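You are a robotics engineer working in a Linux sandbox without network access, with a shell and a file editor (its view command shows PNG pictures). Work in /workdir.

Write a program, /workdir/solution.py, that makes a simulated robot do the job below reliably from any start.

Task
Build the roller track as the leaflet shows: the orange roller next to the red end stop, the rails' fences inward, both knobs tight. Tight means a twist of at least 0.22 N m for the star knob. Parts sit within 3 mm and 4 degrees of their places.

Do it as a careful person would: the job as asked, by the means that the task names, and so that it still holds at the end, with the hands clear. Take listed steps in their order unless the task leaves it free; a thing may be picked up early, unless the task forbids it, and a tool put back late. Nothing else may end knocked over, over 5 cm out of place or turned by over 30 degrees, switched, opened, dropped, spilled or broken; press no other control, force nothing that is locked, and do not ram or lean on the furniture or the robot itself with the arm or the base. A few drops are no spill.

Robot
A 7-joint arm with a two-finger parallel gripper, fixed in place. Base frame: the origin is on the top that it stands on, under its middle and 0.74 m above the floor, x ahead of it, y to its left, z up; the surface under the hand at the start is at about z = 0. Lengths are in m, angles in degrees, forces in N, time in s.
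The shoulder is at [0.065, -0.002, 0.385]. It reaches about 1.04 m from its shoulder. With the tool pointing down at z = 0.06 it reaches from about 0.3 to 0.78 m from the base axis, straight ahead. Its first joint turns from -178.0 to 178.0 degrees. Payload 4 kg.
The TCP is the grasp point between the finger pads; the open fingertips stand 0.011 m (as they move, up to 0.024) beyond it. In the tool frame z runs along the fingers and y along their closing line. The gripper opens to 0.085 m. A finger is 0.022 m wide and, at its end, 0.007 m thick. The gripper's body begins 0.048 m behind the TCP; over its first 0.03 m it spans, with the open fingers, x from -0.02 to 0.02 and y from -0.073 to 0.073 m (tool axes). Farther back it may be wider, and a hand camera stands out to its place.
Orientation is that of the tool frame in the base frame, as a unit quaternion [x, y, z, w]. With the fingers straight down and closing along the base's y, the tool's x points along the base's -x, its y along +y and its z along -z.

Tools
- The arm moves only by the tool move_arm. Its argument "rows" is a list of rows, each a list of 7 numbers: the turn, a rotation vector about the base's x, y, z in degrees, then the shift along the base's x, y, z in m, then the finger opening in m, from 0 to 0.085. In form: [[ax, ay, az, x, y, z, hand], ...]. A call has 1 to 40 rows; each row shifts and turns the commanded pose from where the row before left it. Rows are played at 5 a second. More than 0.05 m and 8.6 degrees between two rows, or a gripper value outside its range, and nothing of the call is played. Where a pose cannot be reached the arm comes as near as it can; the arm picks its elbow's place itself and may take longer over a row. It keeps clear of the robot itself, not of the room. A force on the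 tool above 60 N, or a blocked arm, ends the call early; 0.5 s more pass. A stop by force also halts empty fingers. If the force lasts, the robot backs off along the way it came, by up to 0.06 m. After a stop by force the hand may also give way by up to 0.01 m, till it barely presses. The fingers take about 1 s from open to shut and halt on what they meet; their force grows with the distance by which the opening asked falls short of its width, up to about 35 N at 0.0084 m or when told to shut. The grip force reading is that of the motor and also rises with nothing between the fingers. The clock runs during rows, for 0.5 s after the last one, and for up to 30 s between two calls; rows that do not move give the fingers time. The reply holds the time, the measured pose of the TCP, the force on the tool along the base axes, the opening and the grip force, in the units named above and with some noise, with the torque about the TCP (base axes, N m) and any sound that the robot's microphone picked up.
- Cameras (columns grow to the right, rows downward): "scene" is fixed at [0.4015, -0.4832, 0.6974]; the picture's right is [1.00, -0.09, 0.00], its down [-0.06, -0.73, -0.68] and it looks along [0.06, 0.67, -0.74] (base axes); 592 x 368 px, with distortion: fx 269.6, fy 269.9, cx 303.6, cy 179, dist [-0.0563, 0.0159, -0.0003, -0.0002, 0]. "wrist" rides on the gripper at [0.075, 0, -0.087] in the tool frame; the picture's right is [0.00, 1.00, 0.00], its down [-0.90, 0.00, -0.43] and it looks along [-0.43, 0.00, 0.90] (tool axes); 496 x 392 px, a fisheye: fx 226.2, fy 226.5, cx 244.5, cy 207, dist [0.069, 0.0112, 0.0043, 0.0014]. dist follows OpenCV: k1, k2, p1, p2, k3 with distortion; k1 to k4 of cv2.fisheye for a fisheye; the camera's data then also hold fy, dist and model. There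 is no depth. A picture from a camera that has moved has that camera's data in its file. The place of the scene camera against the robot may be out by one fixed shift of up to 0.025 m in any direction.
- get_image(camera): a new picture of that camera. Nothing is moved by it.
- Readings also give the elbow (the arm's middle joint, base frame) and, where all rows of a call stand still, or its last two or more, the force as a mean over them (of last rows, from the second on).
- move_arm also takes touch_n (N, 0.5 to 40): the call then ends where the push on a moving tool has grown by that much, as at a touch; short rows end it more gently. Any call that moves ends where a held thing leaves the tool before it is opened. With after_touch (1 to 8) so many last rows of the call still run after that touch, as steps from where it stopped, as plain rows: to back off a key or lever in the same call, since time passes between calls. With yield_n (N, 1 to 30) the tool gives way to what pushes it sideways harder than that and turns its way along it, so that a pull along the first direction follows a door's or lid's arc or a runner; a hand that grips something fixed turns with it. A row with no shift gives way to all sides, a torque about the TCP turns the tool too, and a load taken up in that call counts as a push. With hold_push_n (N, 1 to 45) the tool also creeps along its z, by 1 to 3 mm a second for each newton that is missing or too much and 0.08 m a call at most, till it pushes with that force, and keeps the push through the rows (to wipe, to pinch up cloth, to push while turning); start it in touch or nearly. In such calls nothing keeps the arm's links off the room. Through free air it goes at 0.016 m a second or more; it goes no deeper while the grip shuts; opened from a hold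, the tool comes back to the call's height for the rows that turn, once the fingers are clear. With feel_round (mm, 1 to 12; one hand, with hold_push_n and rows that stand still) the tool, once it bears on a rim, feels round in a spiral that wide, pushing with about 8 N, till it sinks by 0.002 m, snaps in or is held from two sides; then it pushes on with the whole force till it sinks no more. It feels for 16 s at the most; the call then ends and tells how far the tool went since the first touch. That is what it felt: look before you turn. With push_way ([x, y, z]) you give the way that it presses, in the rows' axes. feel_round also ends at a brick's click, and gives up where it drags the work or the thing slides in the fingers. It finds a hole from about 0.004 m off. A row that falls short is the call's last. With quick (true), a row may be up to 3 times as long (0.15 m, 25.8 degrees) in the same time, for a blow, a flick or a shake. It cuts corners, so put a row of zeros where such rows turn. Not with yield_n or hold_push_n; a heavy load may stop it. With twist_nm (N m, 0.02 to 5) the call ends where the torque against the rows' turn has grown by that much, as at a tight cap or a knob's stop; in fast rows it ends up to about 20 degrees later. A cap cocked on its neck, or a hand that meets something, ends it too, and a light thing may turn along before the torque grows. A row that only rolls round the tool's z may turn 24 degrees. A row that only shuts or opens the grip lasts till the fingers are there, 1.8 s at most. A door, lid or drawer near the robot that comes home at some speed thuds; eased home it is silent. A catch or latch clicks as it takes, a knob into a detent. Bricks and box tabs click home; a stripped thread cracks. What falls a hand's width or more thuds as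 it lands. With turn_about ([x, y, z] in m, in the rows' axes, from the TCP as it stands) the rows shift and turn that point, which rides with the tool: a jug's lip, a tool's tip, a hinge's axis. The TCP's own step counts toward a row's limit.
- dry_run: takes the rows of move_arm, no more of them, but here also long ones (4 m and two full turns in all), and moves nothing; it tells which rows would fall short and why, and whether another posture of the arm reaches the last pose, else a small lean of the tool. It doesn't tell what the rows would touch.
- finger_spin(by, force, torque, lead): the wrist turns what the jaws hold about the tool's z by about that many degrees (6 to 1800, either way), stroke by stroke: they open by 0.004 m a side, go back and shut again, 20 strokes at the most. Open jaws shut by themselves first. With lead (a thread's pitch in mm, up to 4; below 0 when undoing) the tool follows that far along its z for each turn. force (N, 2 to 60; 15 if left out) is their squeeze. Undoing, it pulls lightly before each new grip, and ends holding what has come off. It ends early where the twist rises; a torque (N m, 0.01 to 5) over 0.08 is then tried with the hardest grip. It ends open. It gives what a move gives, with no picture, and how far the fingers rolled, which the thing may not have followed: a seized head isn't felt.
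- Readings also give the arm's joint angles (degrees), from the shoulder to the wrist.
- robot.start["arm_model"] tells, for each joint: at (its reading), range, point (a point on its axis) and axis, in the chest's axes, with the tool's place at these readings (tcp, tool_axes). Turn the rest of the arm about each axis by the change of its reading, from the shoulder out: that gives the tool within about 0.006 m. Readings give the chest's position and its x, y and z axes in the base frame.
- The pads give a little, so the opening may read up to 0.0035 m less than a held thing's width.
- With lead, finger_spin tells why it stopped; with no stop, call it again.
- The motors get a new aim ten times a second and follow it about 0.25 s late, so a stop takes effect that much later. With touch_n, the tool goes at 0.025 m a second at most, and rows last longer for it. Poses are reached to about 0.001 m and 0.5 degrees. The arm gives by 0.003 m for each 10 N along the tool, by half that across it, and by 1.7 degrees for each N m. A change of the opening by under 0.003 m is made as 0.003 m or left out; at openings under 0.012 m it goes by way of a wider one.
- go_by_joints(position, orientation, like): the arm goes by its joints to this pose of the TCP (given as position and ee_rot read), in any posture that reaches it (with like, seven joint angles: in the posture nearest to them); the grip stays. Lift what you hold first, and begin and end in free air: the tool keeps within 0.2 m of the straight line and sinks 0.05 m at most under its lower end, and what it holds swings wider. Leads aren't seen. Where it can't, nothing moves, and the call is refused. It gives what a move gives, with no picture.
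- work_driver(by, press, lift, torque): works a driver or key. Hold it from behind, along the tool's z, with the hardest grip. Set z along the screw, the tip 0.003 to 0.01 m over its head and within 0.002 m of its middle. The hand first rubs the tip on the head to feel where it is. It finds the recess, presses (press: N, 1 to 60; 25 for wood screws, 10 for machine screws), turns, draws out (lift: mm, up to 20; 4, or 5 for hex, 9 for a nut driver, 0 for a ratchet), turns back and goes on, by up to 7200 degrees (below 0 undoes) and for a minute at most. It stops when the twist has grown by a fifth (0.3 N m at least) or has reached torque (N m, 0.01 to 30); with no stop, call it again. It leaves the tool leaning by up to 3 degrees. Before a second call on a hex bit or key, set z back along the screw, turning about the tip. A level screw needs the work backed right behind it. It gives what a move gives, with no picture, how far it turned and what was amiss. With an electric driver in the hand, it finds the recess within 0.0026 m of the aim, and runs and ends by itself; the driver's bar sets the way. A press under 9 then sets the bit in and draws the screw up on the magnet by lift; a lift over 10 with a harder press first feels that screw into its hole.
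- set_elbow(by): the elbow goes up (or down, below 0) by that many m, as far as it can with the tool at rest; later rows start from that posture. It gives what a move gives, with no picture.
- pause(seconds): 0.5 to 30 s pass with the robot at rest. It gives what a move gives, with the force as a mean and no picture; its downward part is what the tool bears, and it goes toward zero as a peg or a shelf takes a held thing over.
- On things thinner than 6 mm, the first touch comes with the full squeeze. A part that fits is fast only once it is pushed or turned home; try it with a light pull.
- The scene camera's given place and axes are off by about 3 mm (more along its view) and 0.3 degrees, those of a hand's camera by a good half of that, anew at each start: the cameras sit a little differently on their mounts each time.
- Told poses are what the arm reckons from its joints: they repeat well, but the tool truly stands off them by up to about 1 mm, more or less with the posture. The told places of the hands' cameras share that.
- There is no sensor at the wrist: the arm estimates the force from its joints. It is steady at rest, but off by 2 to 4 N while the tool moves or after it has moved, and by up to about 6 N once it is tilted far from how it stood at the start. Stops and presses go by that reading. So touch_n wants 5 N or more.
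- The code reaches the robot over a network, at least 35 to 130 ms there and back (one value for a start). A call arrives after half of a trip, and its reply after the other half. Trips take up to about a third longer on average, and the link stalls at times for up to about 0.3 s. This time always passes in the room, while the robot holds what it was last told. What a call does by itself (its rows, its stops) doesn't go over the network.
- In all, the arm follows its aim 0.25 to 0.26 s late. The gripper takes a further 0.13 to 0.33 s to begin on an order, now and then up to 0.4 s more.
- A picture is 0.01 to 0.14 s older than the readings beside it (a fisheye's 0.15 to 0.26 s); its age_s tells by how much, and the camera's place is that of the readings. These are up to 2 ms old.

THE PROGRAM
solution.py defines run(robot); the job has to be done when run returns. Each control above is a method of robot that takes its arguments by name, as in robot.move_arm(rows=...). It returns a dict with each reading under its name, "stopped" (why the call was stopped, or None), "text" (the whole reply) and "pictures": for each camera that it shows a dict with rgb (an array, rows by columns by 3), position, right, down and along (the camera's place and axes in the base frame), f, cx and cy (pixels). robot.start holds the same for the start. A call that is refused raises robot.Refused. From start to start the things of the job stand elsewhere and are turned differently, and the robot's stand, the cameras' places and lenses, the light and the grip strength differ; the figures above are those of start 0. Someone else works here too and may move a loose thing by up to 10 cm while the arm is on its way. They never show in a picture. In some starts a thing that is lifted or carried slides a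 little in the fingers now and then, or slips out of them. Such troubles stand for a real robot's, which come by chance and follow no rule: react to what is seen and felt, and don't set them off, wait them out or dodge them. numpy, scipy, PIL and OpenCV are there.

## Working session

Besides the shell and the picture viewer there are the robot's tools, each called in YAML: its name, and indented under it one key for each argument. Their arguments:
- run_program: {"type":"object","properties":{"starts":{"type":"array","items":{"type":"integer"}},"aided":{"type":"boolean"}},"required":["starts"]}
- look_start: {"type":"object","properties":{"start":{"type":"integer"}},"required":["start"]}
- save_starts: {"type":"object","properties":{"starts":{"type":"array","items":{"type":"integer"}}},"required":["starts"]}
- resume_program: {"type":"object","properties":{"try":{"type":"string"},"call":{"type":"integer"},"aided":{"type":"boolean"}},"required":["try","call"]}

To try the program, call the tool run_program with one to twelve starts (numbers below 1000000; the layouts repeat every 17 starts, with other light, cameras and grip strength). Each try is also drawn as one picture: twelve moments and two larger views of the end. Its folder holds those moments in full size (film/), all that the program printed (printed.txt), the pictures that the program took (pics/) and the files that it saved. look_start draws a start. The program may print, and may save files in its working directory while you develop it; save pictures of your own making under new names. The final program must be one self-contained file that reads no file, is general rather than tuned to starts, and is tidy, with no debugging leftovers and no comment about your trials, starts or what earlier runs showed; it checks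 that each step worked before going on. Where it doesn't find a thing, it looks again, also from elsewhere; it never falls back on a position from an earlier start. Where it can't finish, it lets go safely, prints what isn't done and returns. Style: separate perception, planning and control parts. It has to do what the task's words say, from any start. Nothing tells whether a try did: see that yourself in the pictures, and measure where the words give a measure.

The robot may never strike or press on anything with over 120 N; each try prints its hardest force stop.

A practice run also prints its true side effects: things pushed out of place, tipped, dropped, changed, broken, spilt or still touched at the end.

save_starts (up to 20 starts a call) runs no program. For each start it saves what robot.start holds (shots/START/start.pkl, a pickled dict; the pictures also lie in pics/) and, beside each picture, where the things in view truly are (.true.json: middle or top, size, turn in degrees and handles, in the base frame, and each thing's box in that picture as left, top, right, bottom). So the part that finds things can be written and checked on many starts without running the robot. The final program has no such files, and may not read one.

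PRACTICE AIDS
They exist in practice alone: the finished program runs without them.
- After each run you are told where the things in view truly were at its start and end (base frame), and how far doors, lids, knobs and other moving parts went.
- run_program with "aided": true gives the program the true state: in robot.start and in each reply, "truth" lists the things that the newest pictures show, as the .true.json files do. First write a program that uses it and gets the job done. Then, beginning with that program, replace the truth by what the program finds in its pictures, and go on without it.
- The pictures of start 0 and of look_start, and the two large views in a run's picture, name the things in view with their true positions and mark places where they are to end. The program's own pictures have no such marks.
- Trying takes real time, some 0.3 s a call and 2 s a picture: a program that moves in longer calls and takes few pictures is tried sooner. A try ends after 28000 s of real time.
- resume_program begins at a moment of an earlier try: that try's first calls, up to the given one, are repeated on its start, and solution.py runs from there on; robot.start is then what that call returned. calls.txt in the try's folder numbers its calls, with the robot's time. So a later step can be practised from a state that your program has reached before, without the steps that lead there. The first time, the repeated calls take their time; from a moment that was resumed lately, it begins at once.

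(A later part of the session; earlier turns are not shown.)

View /workdir/m1.png

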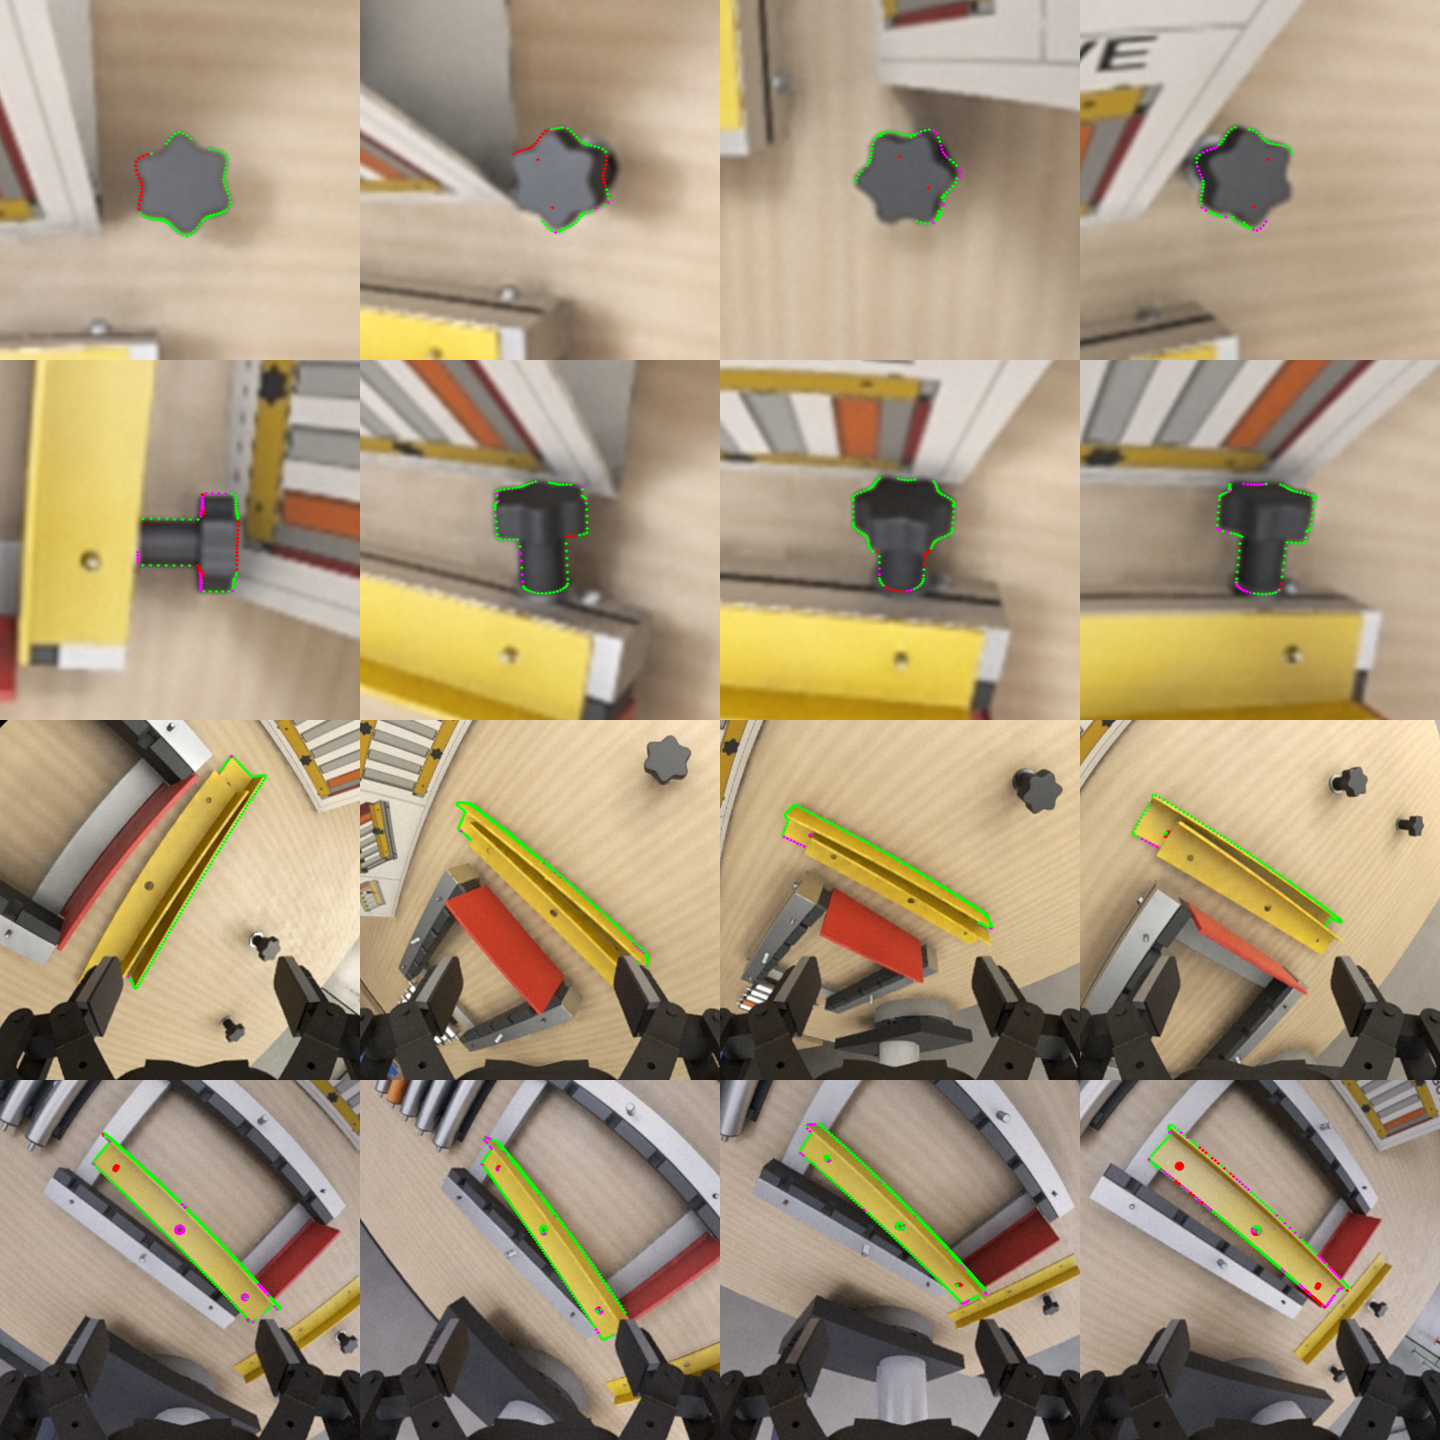

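```bash
cd /workdir && wc -l src/* && cat src/1_models.py
```

```text
  428 src/1_models.py
  519 src/2_perception.py
  269 src/3_planning.py
  226 src/4_control.py
  333 src/5_job.py
 1775 total
"""Builds the roller track: rollers into the frame, rails onto their pins, knobs screwed tight.

Parts of this file: models, perception, planning, control, and the job that ties them together.
Lengths are in m and angles in degrees; a pose is a 4 x 4 matrix.
"""
import copy
import itertools
from collections import Counter, namedtuple
from contextlib import suppress
from functools import lru_cache

import cv2
import numpy as np
from scipy import ndimage
from scipy.spatial.transform import Rotation

# ======================================================================================
# Models: poses, solids, and the shapes of the parts and of the hand
# ======================================================================================

UP = np.array([0.0, 0.0, 1.0])


def pose(x=0.0, y=0.0, z=0.0, yaw=0.0, pitch=0.0, roll=0.0):
    """A pose that is turned by yaw about z, then by roll about its x, then by pitch about its y."""
    result = np.eye(4)
    result[:3, :3] = Rotation.from_euler("ZXY", [yaw, roll, pitch], degrees=True).as_matrix()
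    result[:3, 3] = x, y, z
    return result


def inverse(place):
    result = np.eye(4)
    result[:3, :3] = place[:3, :3].T
    result[:3, 3] = -place[:3, :3].T @ place[:3, 3]
    return result


def transform(place, points):
    return np.asarray(points) @ place[:3, :3].T + place[:3, 3]


def shifted(place, shift):
    result = place.copy()
    result[:3, 3] += shift
    return result


def turned(place, centre, angle, axis=UP):
    """The pose after a turn about the axis through centre."""
    return nudged(np.eye(4), np.r_[centre, angle * axis]) @ shifted(place, -centre)


def nudged(place, step):
    """The pose after a shift and a turn (a rotation vector), both in its own axes."""
    change = np.eye(4)
    change[:3, :3] = Rotation.from_rotvec(step[3:], degrees=True).as_matrix()
    change[:3, 3] = step[:3]
    return place @ change


def offset(start, end):
    """The step for which nudged(start, step) is end."""
    change = inverse(start) @ end
    return np.r_[change[:3, 3], Rotation.from_matrix(change[:3, :3]).as_rotvec(degrees=True)]


def heading(place):
    return np.degrees(np.arctan2(place[1, 0], place[0, 0]))


def tilt(place):
    return np.degrees(np.arccos(np.clip(place[2, 2], -1, 1)))


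def levelled(place):
    return pose(*place[:3, 3], heading(place))


def wrap(angle, period=360.0):
    return (angle + period / 2) % period - period / 2


def unit(vectors):
    return vectors / (np.linalg.norm(vectors, axis=-1, keepdims=True) + 1e-12)


def spread(half, spacing):
    """The middles of the even steps, none longer than spacing, from -half to half."""
    count = max(1, int(np.ceil(2 * half / spacing - 0.05)))
    return (2 * np.arange(count) + 1 - count) * half / count


def beyond(excesses):
    """The distance from a solid (below 0: inside), given how far points are past its faces in each direction."""
    return np.sqrt(sum(np.maximum(excess, 0) ** 2 for excess in excesses)) + np.minimum(np.max(excesses, axis=0), 0)


class Box:
    """A block. traced tells which of its edges perception follows: "all", "top" or None."""

    def __init__(self, x, y, z, material, side=None, traced=None, place=None):
        low, high = np.sort([x, y, z], axis=1).T
        self.half = (high - low) / 2
        self.place = (np.eye(4) if place is None else place) @ pose(*(low + high) / 2)
        self.material, self.side, self.traced = material, side or material, traced

    def hit(self, eye, rays):
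        """How far each ray goes till it enters (inf: it misses), and whether it enters by the top."""
        rays = np.where(np.abs(rays) < 1e-9, 1e-9, rays)
        near = (-np.sign(rays) * self.half - eye) / rays
        far = (np.sign(rays) * self.half - eye) / rays
        enter = near.max(axis=1)
        depth = np.where((enter <= far.min(axis=1)) & (enter > 0), enter, np.inf)
        return depth, (near[:, 2] == enter) & (rays[:, 2] < 0)

    def distance(self, points):
        return beyond([np.abs(points[:, axis]) - self.half[axis] for axis in range(3)])

    def edges(self, eye, spacing):
        """Points on the traced edges, and the edges' directions there."""
        points, directions = [], []
        for axis, first, second in itertools.product(range(3), (-1, 1), (-1, 1)):
            corner = np.insert([first, second], axis, 0) * self.half
            if self.traced == "all" or corner[2] > 0:
                direction = np.eye(3)[axis]
                points.append(corner + np.outer(spread(self.half[axis], spacing), direction))
                directions.append(np.tile(direction, (len(points[-1]), 1)))
        return np.vstack(points), np.vstack(directions)

    def shell(self, spacing):
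        """Points all over the surface."""
        grid = np.meshgrid(*[np.linspace(-h, h, int(np.ceil(2 * h / spacing)) + 1) for h in self.half])
        points = np.stack(grid, axis=-1).reshape(-1, 3)
        return points[(np.abs(points) > self.half - 1e-9).any(axis=1)]


class Rod:
    """A cylinder along the z of its place."""

    def __init__(self, radius, z, material, traced=None, place=None):
        self.radius, self.half = radius, abs(z[1] - z[0]) / 2
        self.place = (np.eye(4) if place is None else place) @ pose(z=(z[0] + z[1]) / 2)
        self.material, self.side, self.traced = material, material, traced

    def rim(self, angles):
        return self.radius * np.stack([np.cos(angles), np.sin(angles), 0 * angles], axis=-1)

    def crossing(self, eye, rays):
        """Where each ray enters and leaves the cylinder, and whether it enters by an end."""
        along = np.where(np.abs(rays[:, 2]) < 1e-9, 1e-9, rays[:, 2])
        near, far = (-np.sign(along) * self.half - eye[2]) / along, (np.sign(along) * self.half - eye[2]) / along
        square = (rays[:, :2] ** 2).sum(axis=1) + 1e-12
        middle = -(rays[:, :2] @ eye[:2]) / square
        chord = middle ** 2 - (eye[:2] @ eye[:2] - self.radius ** 2) / square
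        root = np.sqrt(np.maximum(chord, 0))
        enter, leave = np.maximum(near, middle - root), np.minimum(far, middle + root)
        return np.where((chord > 0) & (enter <= leave) & (enter > 0), enter, np.inf), leave, near == enter

    def hit(self, eye, rays):
        enter, _, by_end = self.crossing(eye, rays)
        return enter, by_end

    def distance(self, points):
        return beyond([np.hypot(points[:, 0], points[:, 1]) - self.radius, np.abs(points[:, 2]) - self.half])

    def grazed(self, eye):
        """The angles round the rim at which sight lines graze the mantle."""
        away = np.hypot(eye[0], eye[1])
        if away <= self.radius:
            return np.zeros(0)
        return np.arctan2(eye[1], eye[0]) + np.array([-1, 1]) * np.arccos(self.radius / away)

    def edges(self, eye, spacing):
        count = max(12, int(4 * np.pi * self.radius / spacing))
        angles = np.linspace(0, 2 * np.pi, count, endpoint=False)
        rim, tangent = self.rim(angles), unit(self.rim(angles + 1e-3) - self.rim(angles - 1e-3))
        points, directions = [rim + self.half * UP], [tangent]
        if self.traced == "all":
            lines = (self.rim(self.grazed(eye))[:, None] + np.outer(spread(self.half, spacing), UP)).reshape(-1, 3)
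            points += [rim - self.half * UP, lines]
            directions += [tangent, np.tile(UP, (len(lines), 1))]
        return np.vstack(points), np.vstack(directions)

    def shell(self, spacing):
        angles = np.linspace(0, 2 * np.pi, max(12, int(2 * np.pi * self.radius / spacing)), endpoint=False)
        levels = np.linspace(-self.half, self.half, int(np.ceil(2 * self.half / spacing)) + 1)
        return (self.rim(angles)[:, None] + np.outer(levels, UP)).reshape(-1, 3)


class Hole(Rod):
    """A hole through a plate: it shows where a sight line passes both of its ends."""

    def hit(self, eye, rays):
        enter, leave, by_end = self.crossing(eye, rays)
        return np.where(by_end & (np.abs(eye[2] + leave * rays[:, 2]) > self.half - 1e-6), enter, np.inf), by_end

    def edges(self, eye, spacing):
        points, directions = super().edges(eye, spacing)
        to_near_end = (np.sign(eye[2]) * self.half - points[:, 2]) / (eye[2] - points[:, 2])
        return points + (eye - points) * to_near_end[:, None], directions


class Star(Rod):
    """The knob's head: a prism with six lobes, one of them along x."""

    def reach(self, angles):
        return self.radius - KNOB_NOTCH * (0.5 - 0.5 * np.cos(6 * angles)) ** 0.75

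    def rim(self, angles):
        return self.reach(angles)[..., None] * np.stack([np.cos(angles), np.sin(angles), 0 * angles], axis=-1)

    def hit(self, eye, rays):
        enter, leave, by_end = self.crossing(eye, rays)
        near = np.isfinite(enter)
        depths = enter[near, None] + (leave - enter)[near, None] * np.linspace(0, 1, 16)
        x, y = (eye[i] + depths * rays[near, i, None] for i in (0, 1))
        enter[near] = np.where(np.hypot(x, y) <= self.reach(np.arctan2(y, x)), depths, np.inf).min(axis=1)
        return enter, by_end

    def grazed(self, eye):
        angles = np.radians(np.arange(360.0))
        rim = self.rim(angles)
        facing = np.cross(self.rim(angles + 1e-3) - rim, eye - rim)[:, 2] > 0
        return angles[facing != np.roll(facing, 1)]


class Body:
    """A rigid thing: its kind, its solids and its pose in the base frame."""

    def __init__(self, kind, solids, spacing=0.004):
        self.kind, self.solids, self.spacing, self.pose = kind, solids, spacing, np.eye(4)
        points = self.shell(0.1)
        self.bounds = Box(*zip(points.min(axis=0) - 0.002, points.max(axis=0) + 0.002), None)

    def at(self, place):
        moved = copy.copy(self)
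        moved.pose = place
        return moved

    @property
    def position(self):
        return self.pose[:3, 3]

    def distance(self, points):
        """How far each point is from the body (below 0: inside); farther points get a lower bound."""
        local = transform(inverse(self.pose), points)
        result = self.bounds.distance(local - self.bounds.place[:3, 3])
        near = result < 0.035
        if near.any():
            local = local[near]
            result[near] = np.min([solid.distance(transform(inverse(solid.place), local)) for solid in self.solids], axis=0)
        return result

    def edges(self, eye):
        """Points on the traced edges as seen from eye, and the edges' directions, in the body's frame."""
        points, directions = [], []
        for solid in self.solids:
            if solid.traced:
                on_edge, along = solid.edges(transform(inverse(self.pose @ solid.place), eye), self.spacing)
                points.append(transform(solid.place, on_edge))
                directions.append(along @ solid.place[:3, :3].T)
        return np.vstack(points), np.vstack(directions)

    def shell(self, spacing):
        """Points all over the surface, in the body's frame."""
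        return np.vstack([transform(solid.place, solid.shell(spacing)) for solid in self.solids])


# The frame's origin is on the bench under its middle; its x points to the red end stop.
BEAM_TOP = 0.046
SLOTS = (-0.120, -0.064, -0.008, 0.048, 0.104)
AXLE_HEIGHT = 0.038
STUD_LINE = 0.102
STUD_TOP = 0.0625
PIN_SPAN = 0.110

# A roller's origin is its middle, and its x is its axis.
ROLLER_RADIUS = 0.015
RACK_TOP = 0.004

# A rail's origin is on its underside at the middle hole; its x runs along it, and its fence is on the -y side.
RAIL_PLATE = 0.003
FENCE_LINE = -0.021
FENCE_TOP = 0.025

# A knob's origin is in the middle of its underside.
KNOB_TOP = 0.038
KNOB_NOTCH = 0.004
KNOB_WIDTH, KNOB_SPAN = 0.0325, 0.0374  # across its flats, and across its lobes
THREAD_PITCH = 0.00125
THREAD_LENGTH = 0.0075


def make_frame():
    solids = [Box((0.147, 0.150), (-0.0787, 0.0787), (0.016, 0.0782), "red", traced="all"),
              Box((0.137, 0.150), (-0.079, 0.079), (0.016, 0.020), "red"),
              Box((0.110, 0.140), (-0.094, 0.094), (0, 0.016), "bright", "wood", "top"),
              Box((-0.140, -0.110), (-0.094, 0.094), (0, 0.016), "bright", "wood")]
    borders = [-0.1485] + [slot + sign * 0.0064 for slot in SLOTS for sign in (-1, 1)] + [0.1485]
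    for sign in (-1, 1):
        strip = (sign * 0.080, sign * 0.094)
        solids += [Box((-0.150, 0.150), (sign * 0.094, sign * 0.1178), (0, BEAM_TOP), "bright", "wood", "top"),
                   Box((borders[0], borders[-1]), strip, (0.018, 0.034), "black"),
                   Rod(0.004, (BEAM_TOP, STUD_TOP), "steel", place=pose(y=sign * STUD_LINE))]
        solids += [Box(borders[i:i + 2], strip, (0.034, BEAM_TOP), "dark", "black", "top") for i in range(0, 12, 2)]
        solids += [Rod(0.0025, (BEAM_TOP, 0.053), "steel", place=pose(x, sign * STUD_LINE)) for x in (-PIN_SPAN, PIN_SPAN)]
    return Body("frame", solids, 0.005)


def make_track(parts):
    """The frame with parts that are posed in its axes.

    A rail hides a beam and its slots, so its own edges and those of the stud, the pins and the rollers are followed instead.
    """
    covered = [np.sign(part.position[1]) for part in parts if part.kind == "rail"]
    solids = []
    for body in [FRAME] + parts:
        for solid in map(copy.copy, body.solids):
            solid.place = body.pose @ solid.place
            if body is FRAME and np.sign(solid.place[1, 3]) in covered:
                solid.traced = "all" if solid.material == "steel" else None
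            elif body is not FRAME and (not covered or body.kind == "knob" or solid.material == "steel"):
                solid.traced = None
            solids.append(solid)
    return Body("frame", solids, FRAME.spacing)


def make_roller(material):
    along = pose(pitch=90)
    solids = [Rod(ROLLER_RADIUS, (-0.075, 0.075), material, "all", along)]
    for sign in (-1, 1):
        solids += [Rod(0.0146, (sign * 0.075, sign * 0.0779), "dark", "all", along),
                   Rod(0.004, (sign * 0.0779, sign * 0.091), "steel", "all", along)]
    return Body(material + " roller", solids)


def make_rack():
    """The piece of the dark rack under and beside one roller, in that roller's frame."""
    return Body("rack", [Box((-0.057, 0.057), (-0.07, 0.07), (-ROLLER_RADIUS - RACK_TOP, -ROLLER_RADIUS), "unknown")])


def make_rail():
    solids = [Box((-0.14, 0.14), (-0.0225, 0.015), (0, RAIL_PLATE), "yellow", traced="all"),
              Box((-0.14, 0.14), (-0.0225, -0.0196), (0, FENCE_TOP), "yellow", traced="all")]
    solids += [Hole(radius, (-1e-5, RAIL_PLATE + 1e-5), "hole", "all", pose(x))
               for x, radius in ((-PIN_SPAN, 0.003), (0, 0.0045), (PIN_SPAN, 0.003))]
    return Body("rail", solids)


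def make_knob():
    return Body("knob", [Star(KNOB_SPAN / 2, (0.0258, KNOB_TOP), "dark", "all"),
                         Rod(0.0088, (0.002, 0.0258), "dark", "all"),
                         Rod(0.012, (0, 0.002), "steel")], 0.003)


def make_leaflet():
    """Its origin is under the middle of the board's lower edge, and the board leans back toward x."""
    board = Box((0, 0.004), (-0.21, 0.21), (0, 0.297), "bright", traced="all", place=pose(z=0.007, pitch=30))
    return Body("leaflet", [board, Box((0.02, 0.19), (-0.2, 0.2), (0, 0.005), "wood")], 0.01)


def make_stand():
    """The robot's own stand and lowest links."""
    return Body("stand", [Box((-0.09, 0.12), (-0.13, 0.215), (0.067, 0.1), "dark"),
                          Rod(0.1, (0, 0.067), "dark"),
                          Rod(0.05, (0.1, 0.44), "bright", place=pose(0.06)),
                          Rod(0.03, (0.1, 1.0), "dark", place=pose(-0.06, 0.17))])


WIDE_OPEN = 0.085


def fingertip(opening):
    """How far the fingertips stand beyond the TCP; they swing on links 0.0575 long."""
    return np.sqrt(0.0575 ** 2 - (opening / 2 - 0.0057) ** 2) - 0.033


def link(start, end, half_width, half_thickness):
    """A bar of the hand between two points given as (y, z) in the tool frame."""
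    dy, dz = np.subtract(end, start)
    return Box((-half_width, half_width), (-half_thickness, half_thickness),
               (-0.7 * half_thickness, np.hypot(dy, dz) + 0.7 * half_thickness), "unknown",
               place=pose(0, *start, roll=np.degrees(np.arctan2(-dy, dz))))


@lru_cache(maxsize=64)
def make_hand(opening):
    """The gripper with its cameras and the wrist, in the tool frame."""
    pad, tip = opening / 2, fingertip(opening)
    solids = [Box((-0.02, 0.02), (-0.038, 0.038), (-0.078, -0.052), "unknown"),
              Rod(0.038, (-0.15, -0.075), "unknown"),
              Rod(0.045, (-0.33, -0.15), "unknown"),
              Box((-0.015, 0.015), (-0.015, 0.015), (-0.032, -0.001), "unknown", place=pose(0.075, 0, -0.087, pitch=-25.5)),
              Box((0.03, 0.085), (-0.047, 0.047), (-0.19, -0.13), "unknown"),
              Box((-0.058, -0.035), (-0.022, 0.022), (-0.135, -0.085), "unknown")]
    for sign in (-1, 1):
        knuckle, elbow = (sign * (pad + 0.0075), tip - 0.0445), (sign * (pad + 0.0255), tip - 0.051)
        solids += [Box((-0.011, 0.011), (sign * pad, sign * (pad + 0.007)), (tip - 0.0375, tip), "unknown"),
                   link((sign * (pad + 0.007), tip - 0.019), (sign * (pad + 0.013), tip - 0.044), 0.008, 0.005),
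                   link(knuckle, elbow, 0.008, 0.0065),
                   link(knuckle, (sign * 0.0132, -0.0775), 0.0195, 0.006),
                   link(elbow, (sign * (0.055 + 0.17 * pad), -0.065 - 0.5 * pad), 0.0135, 0.006)]
    return Body("hand", solids)


class Pad(Box):
    """A finger's pad. Only its edges at the tip and its inner rear edge stand out against the bench."""

    def edges(self, eye, spacing):
        points, directions = super().edges(eye, spacing)
        inner = points[:, 1] * self.place[1, 3] < 0
        rear = inner & (points[:, 0] < 0) & (directions[:, 2] > 0)
        square = (np.abs(points[:, 0]) < self.half[0] - 0.003) | (points[:, 2] < self.half[2] - 0.003) | (directions[:, 1] > 0)
        keep = ((points[:, 2] == self.half[2]) | rear) & square
        return points[keep], directions[keep]


def make_fingers(opening):
    """The two finger pads alone, for finding where the hand camera truly sits."""
    pad, tip = opening / 2, fingertip(opening) - 0.0007
    return Body("fingers", [Pad((-0.0101, 0.0093), (sign * pad, sign * (pad + 0.007)), (tip - 0.0375, tip), "dark", traced="all")
                            for sign in (-1, 1)], 0.001)


FRAME, RAIL, KNOB, LEAFLET, STAND = make_frame(), make_rail(), make_knob(), make_leaflet(), make_stand()
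STEEL_ROLLER, ORANGE_ROLLER, RACK = make_roller("steel"), make_roller("orange"), make_rack()
```

```bash
cd /workdir && cat src/2_perception.py | head -420
```

```text
# ======================================================================================
# Perception: pictures, fitting a model's edges to them, and searching the bench
# ======================================================================================

WOOD = np.array([0.86, 0.78, 0.66])

# Three cues, each a mix of red, green and blue: lightness, warmth and redness. Bare wood has neither of the last two.
LIGHT, WARM, RED = range(3)
CUE_MIX = np.array([[0.3, 0.5, 0.2], [0.5, 0.5, -1.24], [1.0, -1.1, 0.0]])

# The materials by rank, each with its rough colour and the cue that tells it from those further down.
MATERIALS = {
    "unknown": ((0.15, 0.15, 0.15), LIGHT),
    "yellow": ((0.85, 0.72, 0.24), WARM),
    "red": ((0.62, 0.17, 0.15), RED),
    "orange": ((0.88, 0.52, 0.22), WARM),
    "black": ((0.17, 0.17, 0.17), LIGHT),
    "dark": ((0.32, 0.32, 0.32), LIGHT),
    "steel": ((0.58, 0.57, 0.56), LIGHT),
    "hole": ((0.45, 0.40, 0.34), LIGHT),
    "bright": ((0.85, 0.85, 0.85), WARM),
    "wood": (WOOD, LIGHT),
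}
RANK = {name: rank for rank, name in enumerate(MATERIALS)}
MATERIAL_CUE = np.array([cue for _, cue in MATERIALS.values()])
MATERIAL_LEVELS = np.array([colour for colour, _ in MATERIALS.values()]) @ CUE_MIX.T

Fit = namedtuple("Fit", "body support seen")
Mount = namedtuple("Mount", "told error")  # the camera's told pose in the tool frame, and how far off that it truly is


def cast(bodies, eye, rays):
    """The depth and the material that each ray meets first; wood where it meets no body."""
    depth, material = np.full(len(rays), np.inf), np.full(len(rays), RANK["wood"])
    for body in bodies:
        to_middle = transform(body.pose, body.bounds.place[:3, 3]) - eye
        near = np.flatnonzero(to_middle @ to_middle - (rays @ to_middle) ** 2 < body.bounds.half @ body.bounds.half)
        for solid in body.solids if len(near) else ():
            place = body.pose @ solid.place
            enter, by_top = solid.hit(transform(inverse(place), eye), rays[near] @ place[:3, :3])
            nearer = enter < depth[near]
            depth[near[nearer]] = enter[nearer]
            material[near[nearer]] = np.where(by_top[nearer], RANK[solid.material], RANK[solid.side])
    return depth, material


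def camera_pose(picture):
    """The camera's pose as it is told: x to the picture's right, y down it, z along the view."""
    result = pose(*picture["position"])
    result[:3, :3] = Rotation.from_matrix([picture["right"], picture["down"], picture["along"]]).as_matrix().T
    return result


class View:
    """A picture of the hand's fisheye camera, with its colours balanced on the bench's wood."""

    FIELD = 1.12  # radians from the axis, up to which the picture is used

    def __init__(self, picture, opening, mount):
        told = camera_pose(picture)
        self.tool, self.opening = told @ inverse(mount.told), opening
        self.eye, self.axes = told[:3, 3] + self.tool[:3, :3] @ mount.error, told[:3, :3].T
        self.focal = np.array([picture["f"], picture.get("fy", picture["f"])])
        self.centre = np.array([picture["cx"], picture["cy"]])
        self.lens = np.r_[np.asarray(picture["dist"])[3::-1], 1.0]
        self.size = np.array(picture["rgb"].shape[1::-1])
        self.hand = make_hand(round(opening, 3)).at(self.tool)
        self.colours = self.balance(picture["rgb"].astype(float)).astype(np.float32)
        self.cues = (self.colours @ CUE_MIX.T).astype(np.float32)

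    @staticmethod
    def balance(rgb):
        pixels = rgb[::3, ::3].reshape(-1, 3)
        saturation = 1 - pixels[:, 2] / (pixels[:, 0] + 1)
        woody = pixels[(saturation > 0.1) & (saturation < 0.42) & (pixels[:, 1] > 90) & (pixels[:, 0] >= pixels[:, 1])]
        return rgb * (WOOD / np.median(woody, axis=0) if len(woody) > 200 else 1 / 255)

    def project(self, points):
        """The pixels of points in the base frame, and whether each is inside the picture."""
        local = (points - self.eye) @ self.axes.T
        angle = np.arctan2(np.hypot(local[..., 0], local[..., 1]), local[..., 2])
        pixels = self.centre + self.focal * unit(local[..., :2]) * (angle * np.polyval(self.lens, angle ** 2))[..., None]
        return pixels, (angle < self.FIELD) & ((pixels > 3) & (pixels < self.size - 4)).all(axis=-1)

    def rays(self, pixels):
        flat = (pixels - self.centre) / self.focal
        angle = bent = np.linalg.norm(flat, axis=-1, keepdims=True)
        for _ in range(12):
            angle = bent / np.polyval(self.lens, angle ** 2)
        return np.concatenate([unit(flat) * np.sin(angle), np.cos(angle)], axis=-1) @ self.axes

    def sample(self, image, pixels):
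        x, y = pixels[..., 0].astype(np.float32), pixels[..., 1].astype(np.float32)
        return cv2.remap(image, x, y, cv2.INTER_LINEAR, borderMode=cv2.BORDER_REPLICATE)


class Probes:
    """Short lines across a body's visible edges in one view, and how much the picture steps along each."""

    STEP = 0.5

    def __init__(self, view, body, others, reach):
        local, directions = body.edges(view.eye)
        points, directions = transform(body.pose, local), directions @ body.pose[:3, :3].T
        pixels, inside = view.project(points)
        along = view.project(points + 1e-4 * directions)[0] - pixels
        across = unit(along[:, ::-1] * [1, -1])
        distance = np.linalg.norm(points - view.eye, axis=1)
        inside &= np.linalg.norm(along, axis=1) > 0.25e-4 * view.focal[0] / distance

        bodies = [body] + list(others) + ([] if body.kind == "fingers" else [view.hand])
        flanks = [pixels + side * across for side in (0.9, -0.9, 3.5, -3.5)]
        depth, material = (found.reshape(4, -1) for found in cast(bodies, view.eye, view.rays(np.vstack(flanks))))
        cue = MATERIAL_CUE[material[:2].min(axis=0)]
        contrast = MATERIAL_LEVELS[material[0], cue] - MATERIAL_LEVELS[material[1], cue]
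        exposed = cast(bodies, view.eye, unit(points - view.eye))[0] > distance - 0.0006
        keep = inside & exposed & (np.abs(contrast) > 0.1) & (material != RANK["unknown"]).all(axis=0)

        self.index, self.local, self.pixels, self.across = np.flatnonzero(keep), local[keep], pixels[keep], across[keep]
        self.shifts = np.arange(-reach, reach + 0.1, self.STEP)
        self.steps = self.read(view, cue[keep], contrast[keep])
        self.levers = np.stack([((view.project(transform(nudged(body.pose, step), self.local))[0] - self.pixels)
                                 * self.across).sum(axis=1) / step.sum()
                                for step in np.diag([1e-5] * 3 + [1e-3] * 3)], axis=1)

    def read(self, view, cue, contrast):
        """The step in each probe's cue over two pixels, as a share of the contrast that is expected there."""
        if not len(cue):
            return np.zeros((0, len(self.shifts)))
        shifts = np.arange(self.shifts[0] - 1, self.shifts[-1] + 1.1, self.STEP)
        line = self.pixels[:, None] + shifts[:, None] * self.across[:, None]
        beside = 0.8 * self.across[:, None, ::-1] * [1, -1]
        levels = sum(view.sample(view.cues, line + side * beside) for side in (-1, 0, 1))[np.arange(len(cue)), :, cue] / 3
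        return (levels[:, 4:] - levels[:, :-4]) / contrast[:, None]

    def peaks(self):
        """How far along each probe its edge lies, and whether there is one."""
        steps = self.steps
        crest = (steps[:, 1:-1] >= steps[:, :-2]) & (steps[:, 1:-1] > steps[:, 2:])
        merit = crest * steps[:, 1:-1] * (1 - 0.6 * (self.shifts[1:-1] / self.shifts[-1]) ** 2)
        best, rows = merit.argmax(axis=1) + 1, np.arange(len(steps))
        before, top, after = (steps[rows, best + i] for i in (-1, 0, 1))
        between = 0.5 * (before - after) / np.minimum(before - 2 * top + after, -1e-6)
        return self.shifts[best] + self.STEP * np.clip(between, -0.5, 0.5), crest[rows, best - 1] & (top > 0.18)


def coarse_step(probes, slack):
    """Tries steps on a grid over the three freest ways to move, and returns the one that lays most edges right."""
    levers, steps = np.vstack([p.levers for p in probes]), np.vstack([p.steps for p in probes])
    some = slice(None, None, 1 + len(levers) // 300)
    levers, steps = levers[some], np.pad(np.clip(steps[some], 0, 0.5), ((0, 0), (1, 1)))
    steps = ndimage.maximum_filter1d(steps, 3, axis=1)
    reach = probes[0].shifts[-1]
    pixels_per_unit = np.percentile(np.abs(levers), 90, axis=0) + 1e-9
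    spans = np.minimum(2.5 * slack * pixels_per_unit, reach)
    free = np.argsort(-spans)[:3]
    ranges = [np.linspace(-span, span, 2 * int(span / 1.2) + 1) / scale if way in free and span > 1.2 else [0.0]
              for way, (span, scale) in enumerate(zip(spans, pixels_per_unit))]
    trials = np.stack(np.meshgrid(*ranges), axis=-1).reshape(-1, 6)
    columns = np.clip(np.rint((trials @ levers.T + reach) / Probes.STEP) + 1, 0, steps.shape[1] - 1).astype(int)
    merit = steps[np.arange(len(levers)), columns].mean(axis=1) - 0.002 * ((trials / slack) ** 2).sum(axis=1)
    return trials[merit.argmax()]


def fit(body, views, others, slack, reach=10):
    """Moves the body, within about slack of its pose, till its edges lie on those in the views.

    slack holds three shifts and three turns in the body's axes; reach is how many pixels off it may be.
    The result's support is the share of the edges in sight that were found, and seen is their number.
    """
    slack, guess = np.asarray(slack, float), body.pose
    support, seen = 0.0, 0
    for stage, stage_reach in enumerate((reach, 3.0, 2.0, 2.0)):
        probes = [Probes(view, body, others, stage_reach) for view in views]
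        levers = np.vstack([p.levers for p in probes])
        seen = len(levers)
        if seen < 12:
            return Fit(body, 0.0, seen)
        if stage == 0:
            body = body.at(nudged(body.pose, coarse_step(probes, slack)))
            continue
        misses, found = (np.concatenate(column) for column in zip(*[p.peaks() for p in probes]))
        step, drift = np.zeros(6), offset(guess, body.pose)
        for _ in range(6):
            weights = found / (1 + ((misses - levers @ step) / (0.25 * stage_reach)) ** 2)
            normal = (levers.T * weights) @ levers + np.diag(slack ** -2.0)
            step = np.linalg.solve(normal, (levers.T * weights) @ misses - drift / slack ** 2)
        body = body.at(nudged(body.pose, step))
        support = np.mean(found & (np.abs(misses - levers @ step) < 0.8))
    return Fit(body, support, seen)


def best_of(fits):
    return max(fits, key=lambda result: result.support)


def calibrate(shots):
    """Finds the hand camera's mount from (picture, told tool pose) pairs that show the open fingers."""
    mounts = [inverse(tool) @ camera_pose(picture) for picture, tool in shots]
    told = nudged(mounts[0], np.mean([offset(mounts[0], mount) for mount in mounts], axis=0))
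    errors = []
    for picture, _ in shots:
        view = View(picture, WIDE_OPEN, Mount(told, np.zeros(3)))
        found = fit(make_fingers(WIDE_OPEN).at(view.tool), [view], [], [0.002] * 3 + [0.01] * 3, reach=12)
        if found.support > 0.75:
            errors.append(offset(found.body.pose, view.tool)[:3])
    return Mount(told, np.median(errors, axis=0) if errors else np.zeros(3))


def ramp(values, start, end):
    return np.clip((values - start) / (end - start), 0, 1)


def tones(view):
    """For each pixel, how well (0 to 255) it passes for each of the tones that the patterns are made of."""
    red, green, blue = np.moveaxis(cv2.GaussianBlur(view.colours, (0, 0), 0.6) + 0.02, -1, 0)
    light = view.cues[..., LIGHT]
    grey, greyish = ramp(red / blue, 1.19, 1.10), ramp(red / blue, 1.26, 1.16)
    chroma, hue = 1 - blue / red, (red - green) / np.maximum(red - blue, 0.01)  # a white sheen leaves the hue as it is
    yellow = ramp(chroma, 0.24, 0.31) * ramp(hue, 0.37, 0.31)
    orange = ramp(chroma, 0.30, 0.38) * ramp(hue, 0.30, 0.37) * ramp(hue, 0.72, 0.64)
    crimson = ramp(chroma, 0.20, 0.30) * ramp(hue, 0.56, 0.66)
    plain = 1 - np.maximum.reduce([yellow, orange, crimson])
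    dark = ramp(light, 0.58, 0.45) * plain
    bare, slate = (1 - grey) * plain * (1 - dark), grey * ramp(light, 0.70, 0.58)
    maps = {"dark": dark, "pale": 1 - dark, "metal": grey * ramp(light, 0.35, 0.55), "yellow": yellow, "orange": orange,
            "red": cv2.dilate(crimson, np.ones((3, 3))), "bare": bare, "covered": np.maximum(1 - bare, greyish),
            "dull": plain, "trim": np.maximum(dark, yellow), "slate": slate, "not slate": 1 - slate,
            "grey": grey,
            "paper": greyish * ramp(light, 0.55, 0.7), "ground": np.maximum(bare, ramp(light, 0.62, 0.42))}
    return {tone: np.rint(255 * share).astype(np.uint8) for tone, share in maps.items()}


def spots(xs, ys):
    return np.array(list(itertools.product(xs, ys)))


def ring(radius, count):
    angles = np.linspace(0, 2 * np.pi, count, endpoint=False)
    return radius * np.stack([np.cos(angles), np.sin(angles)], axis=1)


# How each thing looks from above: groups of points, each with its tone and its height. The search starts from every
# place that has the first group's tone. Then come the turn after which the look repeats, and the least score.
Pattern = namedtuple("Pattern", "groups period least")


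def roller_pattern(tone):
    return Pattern([(tone, 0.025, spots([-0.05, 0.0, 0.05], [0.0])),
                    ("bare", 0.02, spots([-0.092, 0.092], [-0.013, 0.013])),
                    (tone, 0.025, spots(spread(0.075, 0.015), [-0.005, 0.005])),
                    ("ground", 0.02, spots(spread(0.075, 0.025), [-0.021, 0.021]))], 180, 0.45)


PATTERNS = {
    "frame": Pattern([("red", 0.05, spots([0.148], spread(0.075, 0.03))),
                      ("trim", BEAM_TOP, spots(spread(0.14, 0.03), [-0.085, 0.085])),
                      ("pale", BEAM_TOP, spots(spread(0.14, 0.03), [-0.102, 0.102])),
                      ("pale", BEAM_TOP, spots([-0.162, 0.162], [-0.087, 0.087]))], 360, 0.25),
    "leaflet": Pattern([("covered", 0.007, spots([0.006], [-0.2, 0.0, 0.2])),
                        ("bare", 0.007, spots([-0.007], [-0.19, -0.1, 0.0, 0.1, 0.19])),
                        ("bare", 0.007, spots([0.002], [-0.226, 0.226])),
                        ("bare", 0.007, spots([0.02, 0.04, 0.06], [-0.25])),
                        ("bare", 0.007, spots([0.02, 0.04, 0.06], [0.25])),
                        ("covered", 0.007, spots([0.006, 0.02], spread(0.2, 0.04))),
                        ("paper", 0.007, spots([0.01], spread(0.2, 0.04)))], 360, 0.15),
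    "steel roller": roller_pattern("metal"),
    "orange roller": roller_pattern("orange"),
    "rail": Pattern([("yellow", 0.008, spots([-0.125, 0.0, 0.125], [0.0])),
                     ("yellow", 0.008, spots(spread(0.135, 0.03), [-0.012, 0.012])),
                     ("dull", 0.008, spots([-0.155, 0.155], [-0.01, 0.01]))], 180, 0.6),
    "knob": Pattern([("slate", KNOB_TOP, ring(0.006, 3)), ("not slate", KNOB_TOP, ring(0.026, 12)),
                     ("slate", KNOB_TOP, ring(0.012, 8)), ("not slate", KNOB_TOP, ring(0.034, 12))], 1, 0.35),
}


class Mosaic:
    """The bench from above, pieced together from the nearest of some views."""

    CELL = 0.0025

    def __init__(self, views):
        self.views, self.levels = views, {}
        eyes = np.array([view.eye for view in views])
        margin = 1.2 * eyes[:, 2].max()
        self.corner = eyes[:, :2].min(axis=0) - margin
        self.shape = np.ceil((eyes[:, :2].max(axis=0) + margin - self.corner) / self.CELL).astype(int)
        self.tones = [tones(view) for view in views]
        self.hidden = [self.hidden_pixels(view) for view in views]

    @staticmethod
    def hidden_pixels(view):
        width, height = view.size
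        pixels = np.stack(np.meshgrid(np.arange(1.5, width, 4), np.arange(1.5, height, 4)), axis=-1)
        depth = cast([view.hand, STAND], view.eye, view.rays(pixels.reshape(-1, 2)))[0]
        coarse = cv2.dilate(np.isfinite(depth).reshape(pixels.shape[:2]).astype(np.uint8), np.ones((3, 3)))
        return cv2.resize(coarse, (int(width), int(height)), interpolation=cv2.INTER_NEAREST)

    def level(self, height):
        """For each cell at that height, the view that shows it best (-1: none) and its pixel there."""
        if height not in self.levels:
            source, nearest = np.full(self.shape, -1, np.int8), np.full(self.shape, np.inf)
            pixels = np.zeros((*self.shape, 2), np.float32)
            for index, view in enumerate(self.views):
                low, high = np.clip((view.eye[:2] + [[-1.5], [1.5]] * view.eye[2:] - self.corner) / self.CELL, 0, self.shape).astype(int)
                patch = tuple(map(slice, low, high))
                cells = np.moveaxis(np.mgrid[patch], 0, -1) * self.CELL + self.corner
                points = np.dstack([cells, np.full(high - low, height)])
                found, inside = view.project(points)
                distance = np.linalg.norm(points - view.eye, axis=-1)
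                better = inside & (view.sample(self.hidden[index], found) == 0) & (distance < nearest[patch])
                source[patch][better], pixels[patch][better], nearest[patch][better] = index, found[better], distance[better]
            self.levels[height] = source, pixels
        return self.levels[height]

    def layer(self, tone, height):
        """That tone's map at that height; nan where no view shows the place."""
        source, pixels = self.level(height)
        layer = np.full(self.shape, np.nan, np.float32)
        for index, view in enumerate(self.views):
            layer[source == index] = view.sample(self.tones[index][tone], pixels)[source == index] / 255
        layer[[0, -1]] = layer[:, [0, -1]] = np.nan
        return layer

    def in_the_open(self, cells, height, bodies):
        """Those of the cells that the bodies neither fill nor hide."""
        points = np.c_[cells * self.CELL + self.corner, np.full(len(cells), height)]
        source, free = self.level(height)[0][tuple(cells.T)], np.ones(len(cells), bool)
        for index, view in enumerate(self.views):
            sight = points[source == index] - view.eye
            free[source == index] = cast(bodies, view.eye, unit(sight))[0] > np.linalg.norm(sight, axis=1) + 0.012
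        return cells[free]

    def matches(self, pattern, count, others):
        """The poses on the bench at which the pattern fits best, the best first."""
        layers = [self.layer(tone, height) for tone, height, _ in pattern.groups]
        seeds = self.in_the_open(2 * np.argwhere(layers[0][::2, ::2] > 0.5), pattern.groups[0][1], others)
        anchor = pattern.groups[0][2].mean(axis=0)
        found = []
        for yaw in np.arange(0, pattern.period, 2.0):
            turn = pose(yaw=yaw)[:2, :2]
            cells, score = seeds, np.ones(len(seeds))
            for layer, (_, _, points) in zip(layers, pattern.groups):
                where = np.clip(cells[:, None] + np.rint((points - anchor) @ turn.T / self.CELL).astype(int), 0, self.shape - 1)
                score = score * np.nan_to_num(layer[where[..., 0], where[..., 1]], nan=0.7).mean(axis=1)
                cells, score = cells[score > pattern.least], score[score > pattern.least]
            found.append(np.c_[cells * self.CELL + self.corner - turn @ anchor, np.full(len(cells), yaw), score])
        found, best = np.vstack(found), []
        while len(found) and len(best) < count:
            x, y, yaw, _ = found[found[:, 3].argmax()]
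            best.append(pose(x, y, 0, yaw))
            found = found[np.hypot(found[:, 0] - x, found[:, 1] - y) > 0.025]
        return best


MODELS = {body.kind: body for body in (FRAME, LEAFLET, ORANGE_ROLLER, RAIL, KNOB, STEEL_ROLLER)}

# For each kind: the ways in which it may lie on a pose that its pattern gave; how unsure a rough pose of it is, how far
# it may have slid in the fingers, and how far it may have settled when let go; the least support that counts as seen
# in a search, and where the thing is known to be.
Looks = namedtuple("Looks", "lies rough slid settled least least_known")
ROLLER_LOOKS = Looks([pose(z=0.018)], [0.005, 0.005, 0.002, 0.01, 0.3, 3], [0.005, 0.0004, 0.003, 0.01, 3, 0.4],
                     [0.002, 0.002, 0.002, 0.01, 0.7, 1], 0.42, 0.42)
LOOKS = {
    "frame": Looks([pose()], [0.006, 0.006, 0.001, 0.1, 0.1, 2], None, [0.003, 0.003, 0.0007, 0.15, 0.15, 0.6], 0.5, 0.3),
    "leaflet": Looks([pose()], [0.005, 0.008, 0.001, 0.1, 0.1, 1.5], None, None, 0.45, None),
    "steel roller": ROLLER_LOOKS,
    "orange roller": ROLLER_LOOKS,
    "rail": Looks([pose(yaw=yaw) @ pose(y=0.004) for yaw in (0, 180)], [0.006, 0.006, 0.0007, 0.1, 0.1, 2],
                  [0.005, 0.0004, 0.003, 0.5, 3, 0.4], [0.002, 0.002, 0.002, 0.5, 0.7, 1], 0.65, 0.65),
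    "knob": Looks([pose(yaw=yaw) for yaw in (0, 20, 40)], [0.004, 0.004, 0.0007, 0.1, 0.1, 8],
                  [0.002, 0.0004, 0.002, 0.5, 2, 1], None, 0.7, 0.5),
}
HELD_SUPPORT, FALLEN_SUPPORT = 0.5, 0.62  # the same for a part in the fingers, and for one that has fallen


def overlap(body, others):
    """Whether the body reaches into one of the others, or shares much of its surface with it."""
    points = transform(body.pose, body.shell(0.01))
    return any(gaps.min() < -0.004 or np.mean(gaps < 0.002) > 0.3 for gaps in (other.distance(points) for other in others))


def share_in_sight(view, body, others):
    points = transform(body.pose, body.shell(0.04))[::3]
    sight = points - view.eye
    free = cast([view.hand] + list(others), view.eye, unit(sight))[0] > np.linalg.norm(sight, axis=1)
    return np.mean(view.project(points)[1] & free)


def clearest(views, body, others, count=2):
    """Those few of the views that show the body best."""
    return sorted(views, key=lambda view: -share_in_sight(view, body, others) ** 2 / np.linalg.norm(body.position - view.eye))[:count]


def refit(guesses, views, others, reach=10):
    """The best fit of a body that rests on something, from some rough guesses of its pose."""
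    def settle(body):
        rack = [RACK.at(body.pose)] if "roller" in body.kind and body.position[2] < 0.025 else []
        return fit(body, views, list(others) + rack, LOOKS[body.kind].rough, reach)

    best = best_of(map(settle, guesses))
    return best_of([best, settle(best.body)]) if 0.25 < best.support < 0.85 else best


def fit_held(part, view, others):
    """Fits a part in the fingers. It is taken to have slid only where that lays clearly more of its edges right."""
    slack = np.array(LOOKS[part.kind].slid)
    firm = fit(part, [view], others, np.minimum(slack, [0.001, 0.0004, 0.0006, 0.4, 0.3, 0.4]), reach=4)
    slid = fit(part, [view], others, slack, reach=16)
    if max(firm.support, slid.support) < HELD_SUPPORT + 0.15:
        pivoted = [part.at(turned(part.pose, view.tool[:3, 3], angle, view.tool[:3, 1])) for angle in (-14, -7, 7, 14)]
        slid = best_of([slid] + [fit(guess, [view], others, slack, reach=16) for guess in pivoted])
    return slid if slid.support > firm.support + 0.06 else firm


def search(mosaic, model, count, others):
    """Up to count things like the model that the mosaic's views show, apart from the other bodies."""
    kind, sure, doubtful = model.kind, [], []
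```

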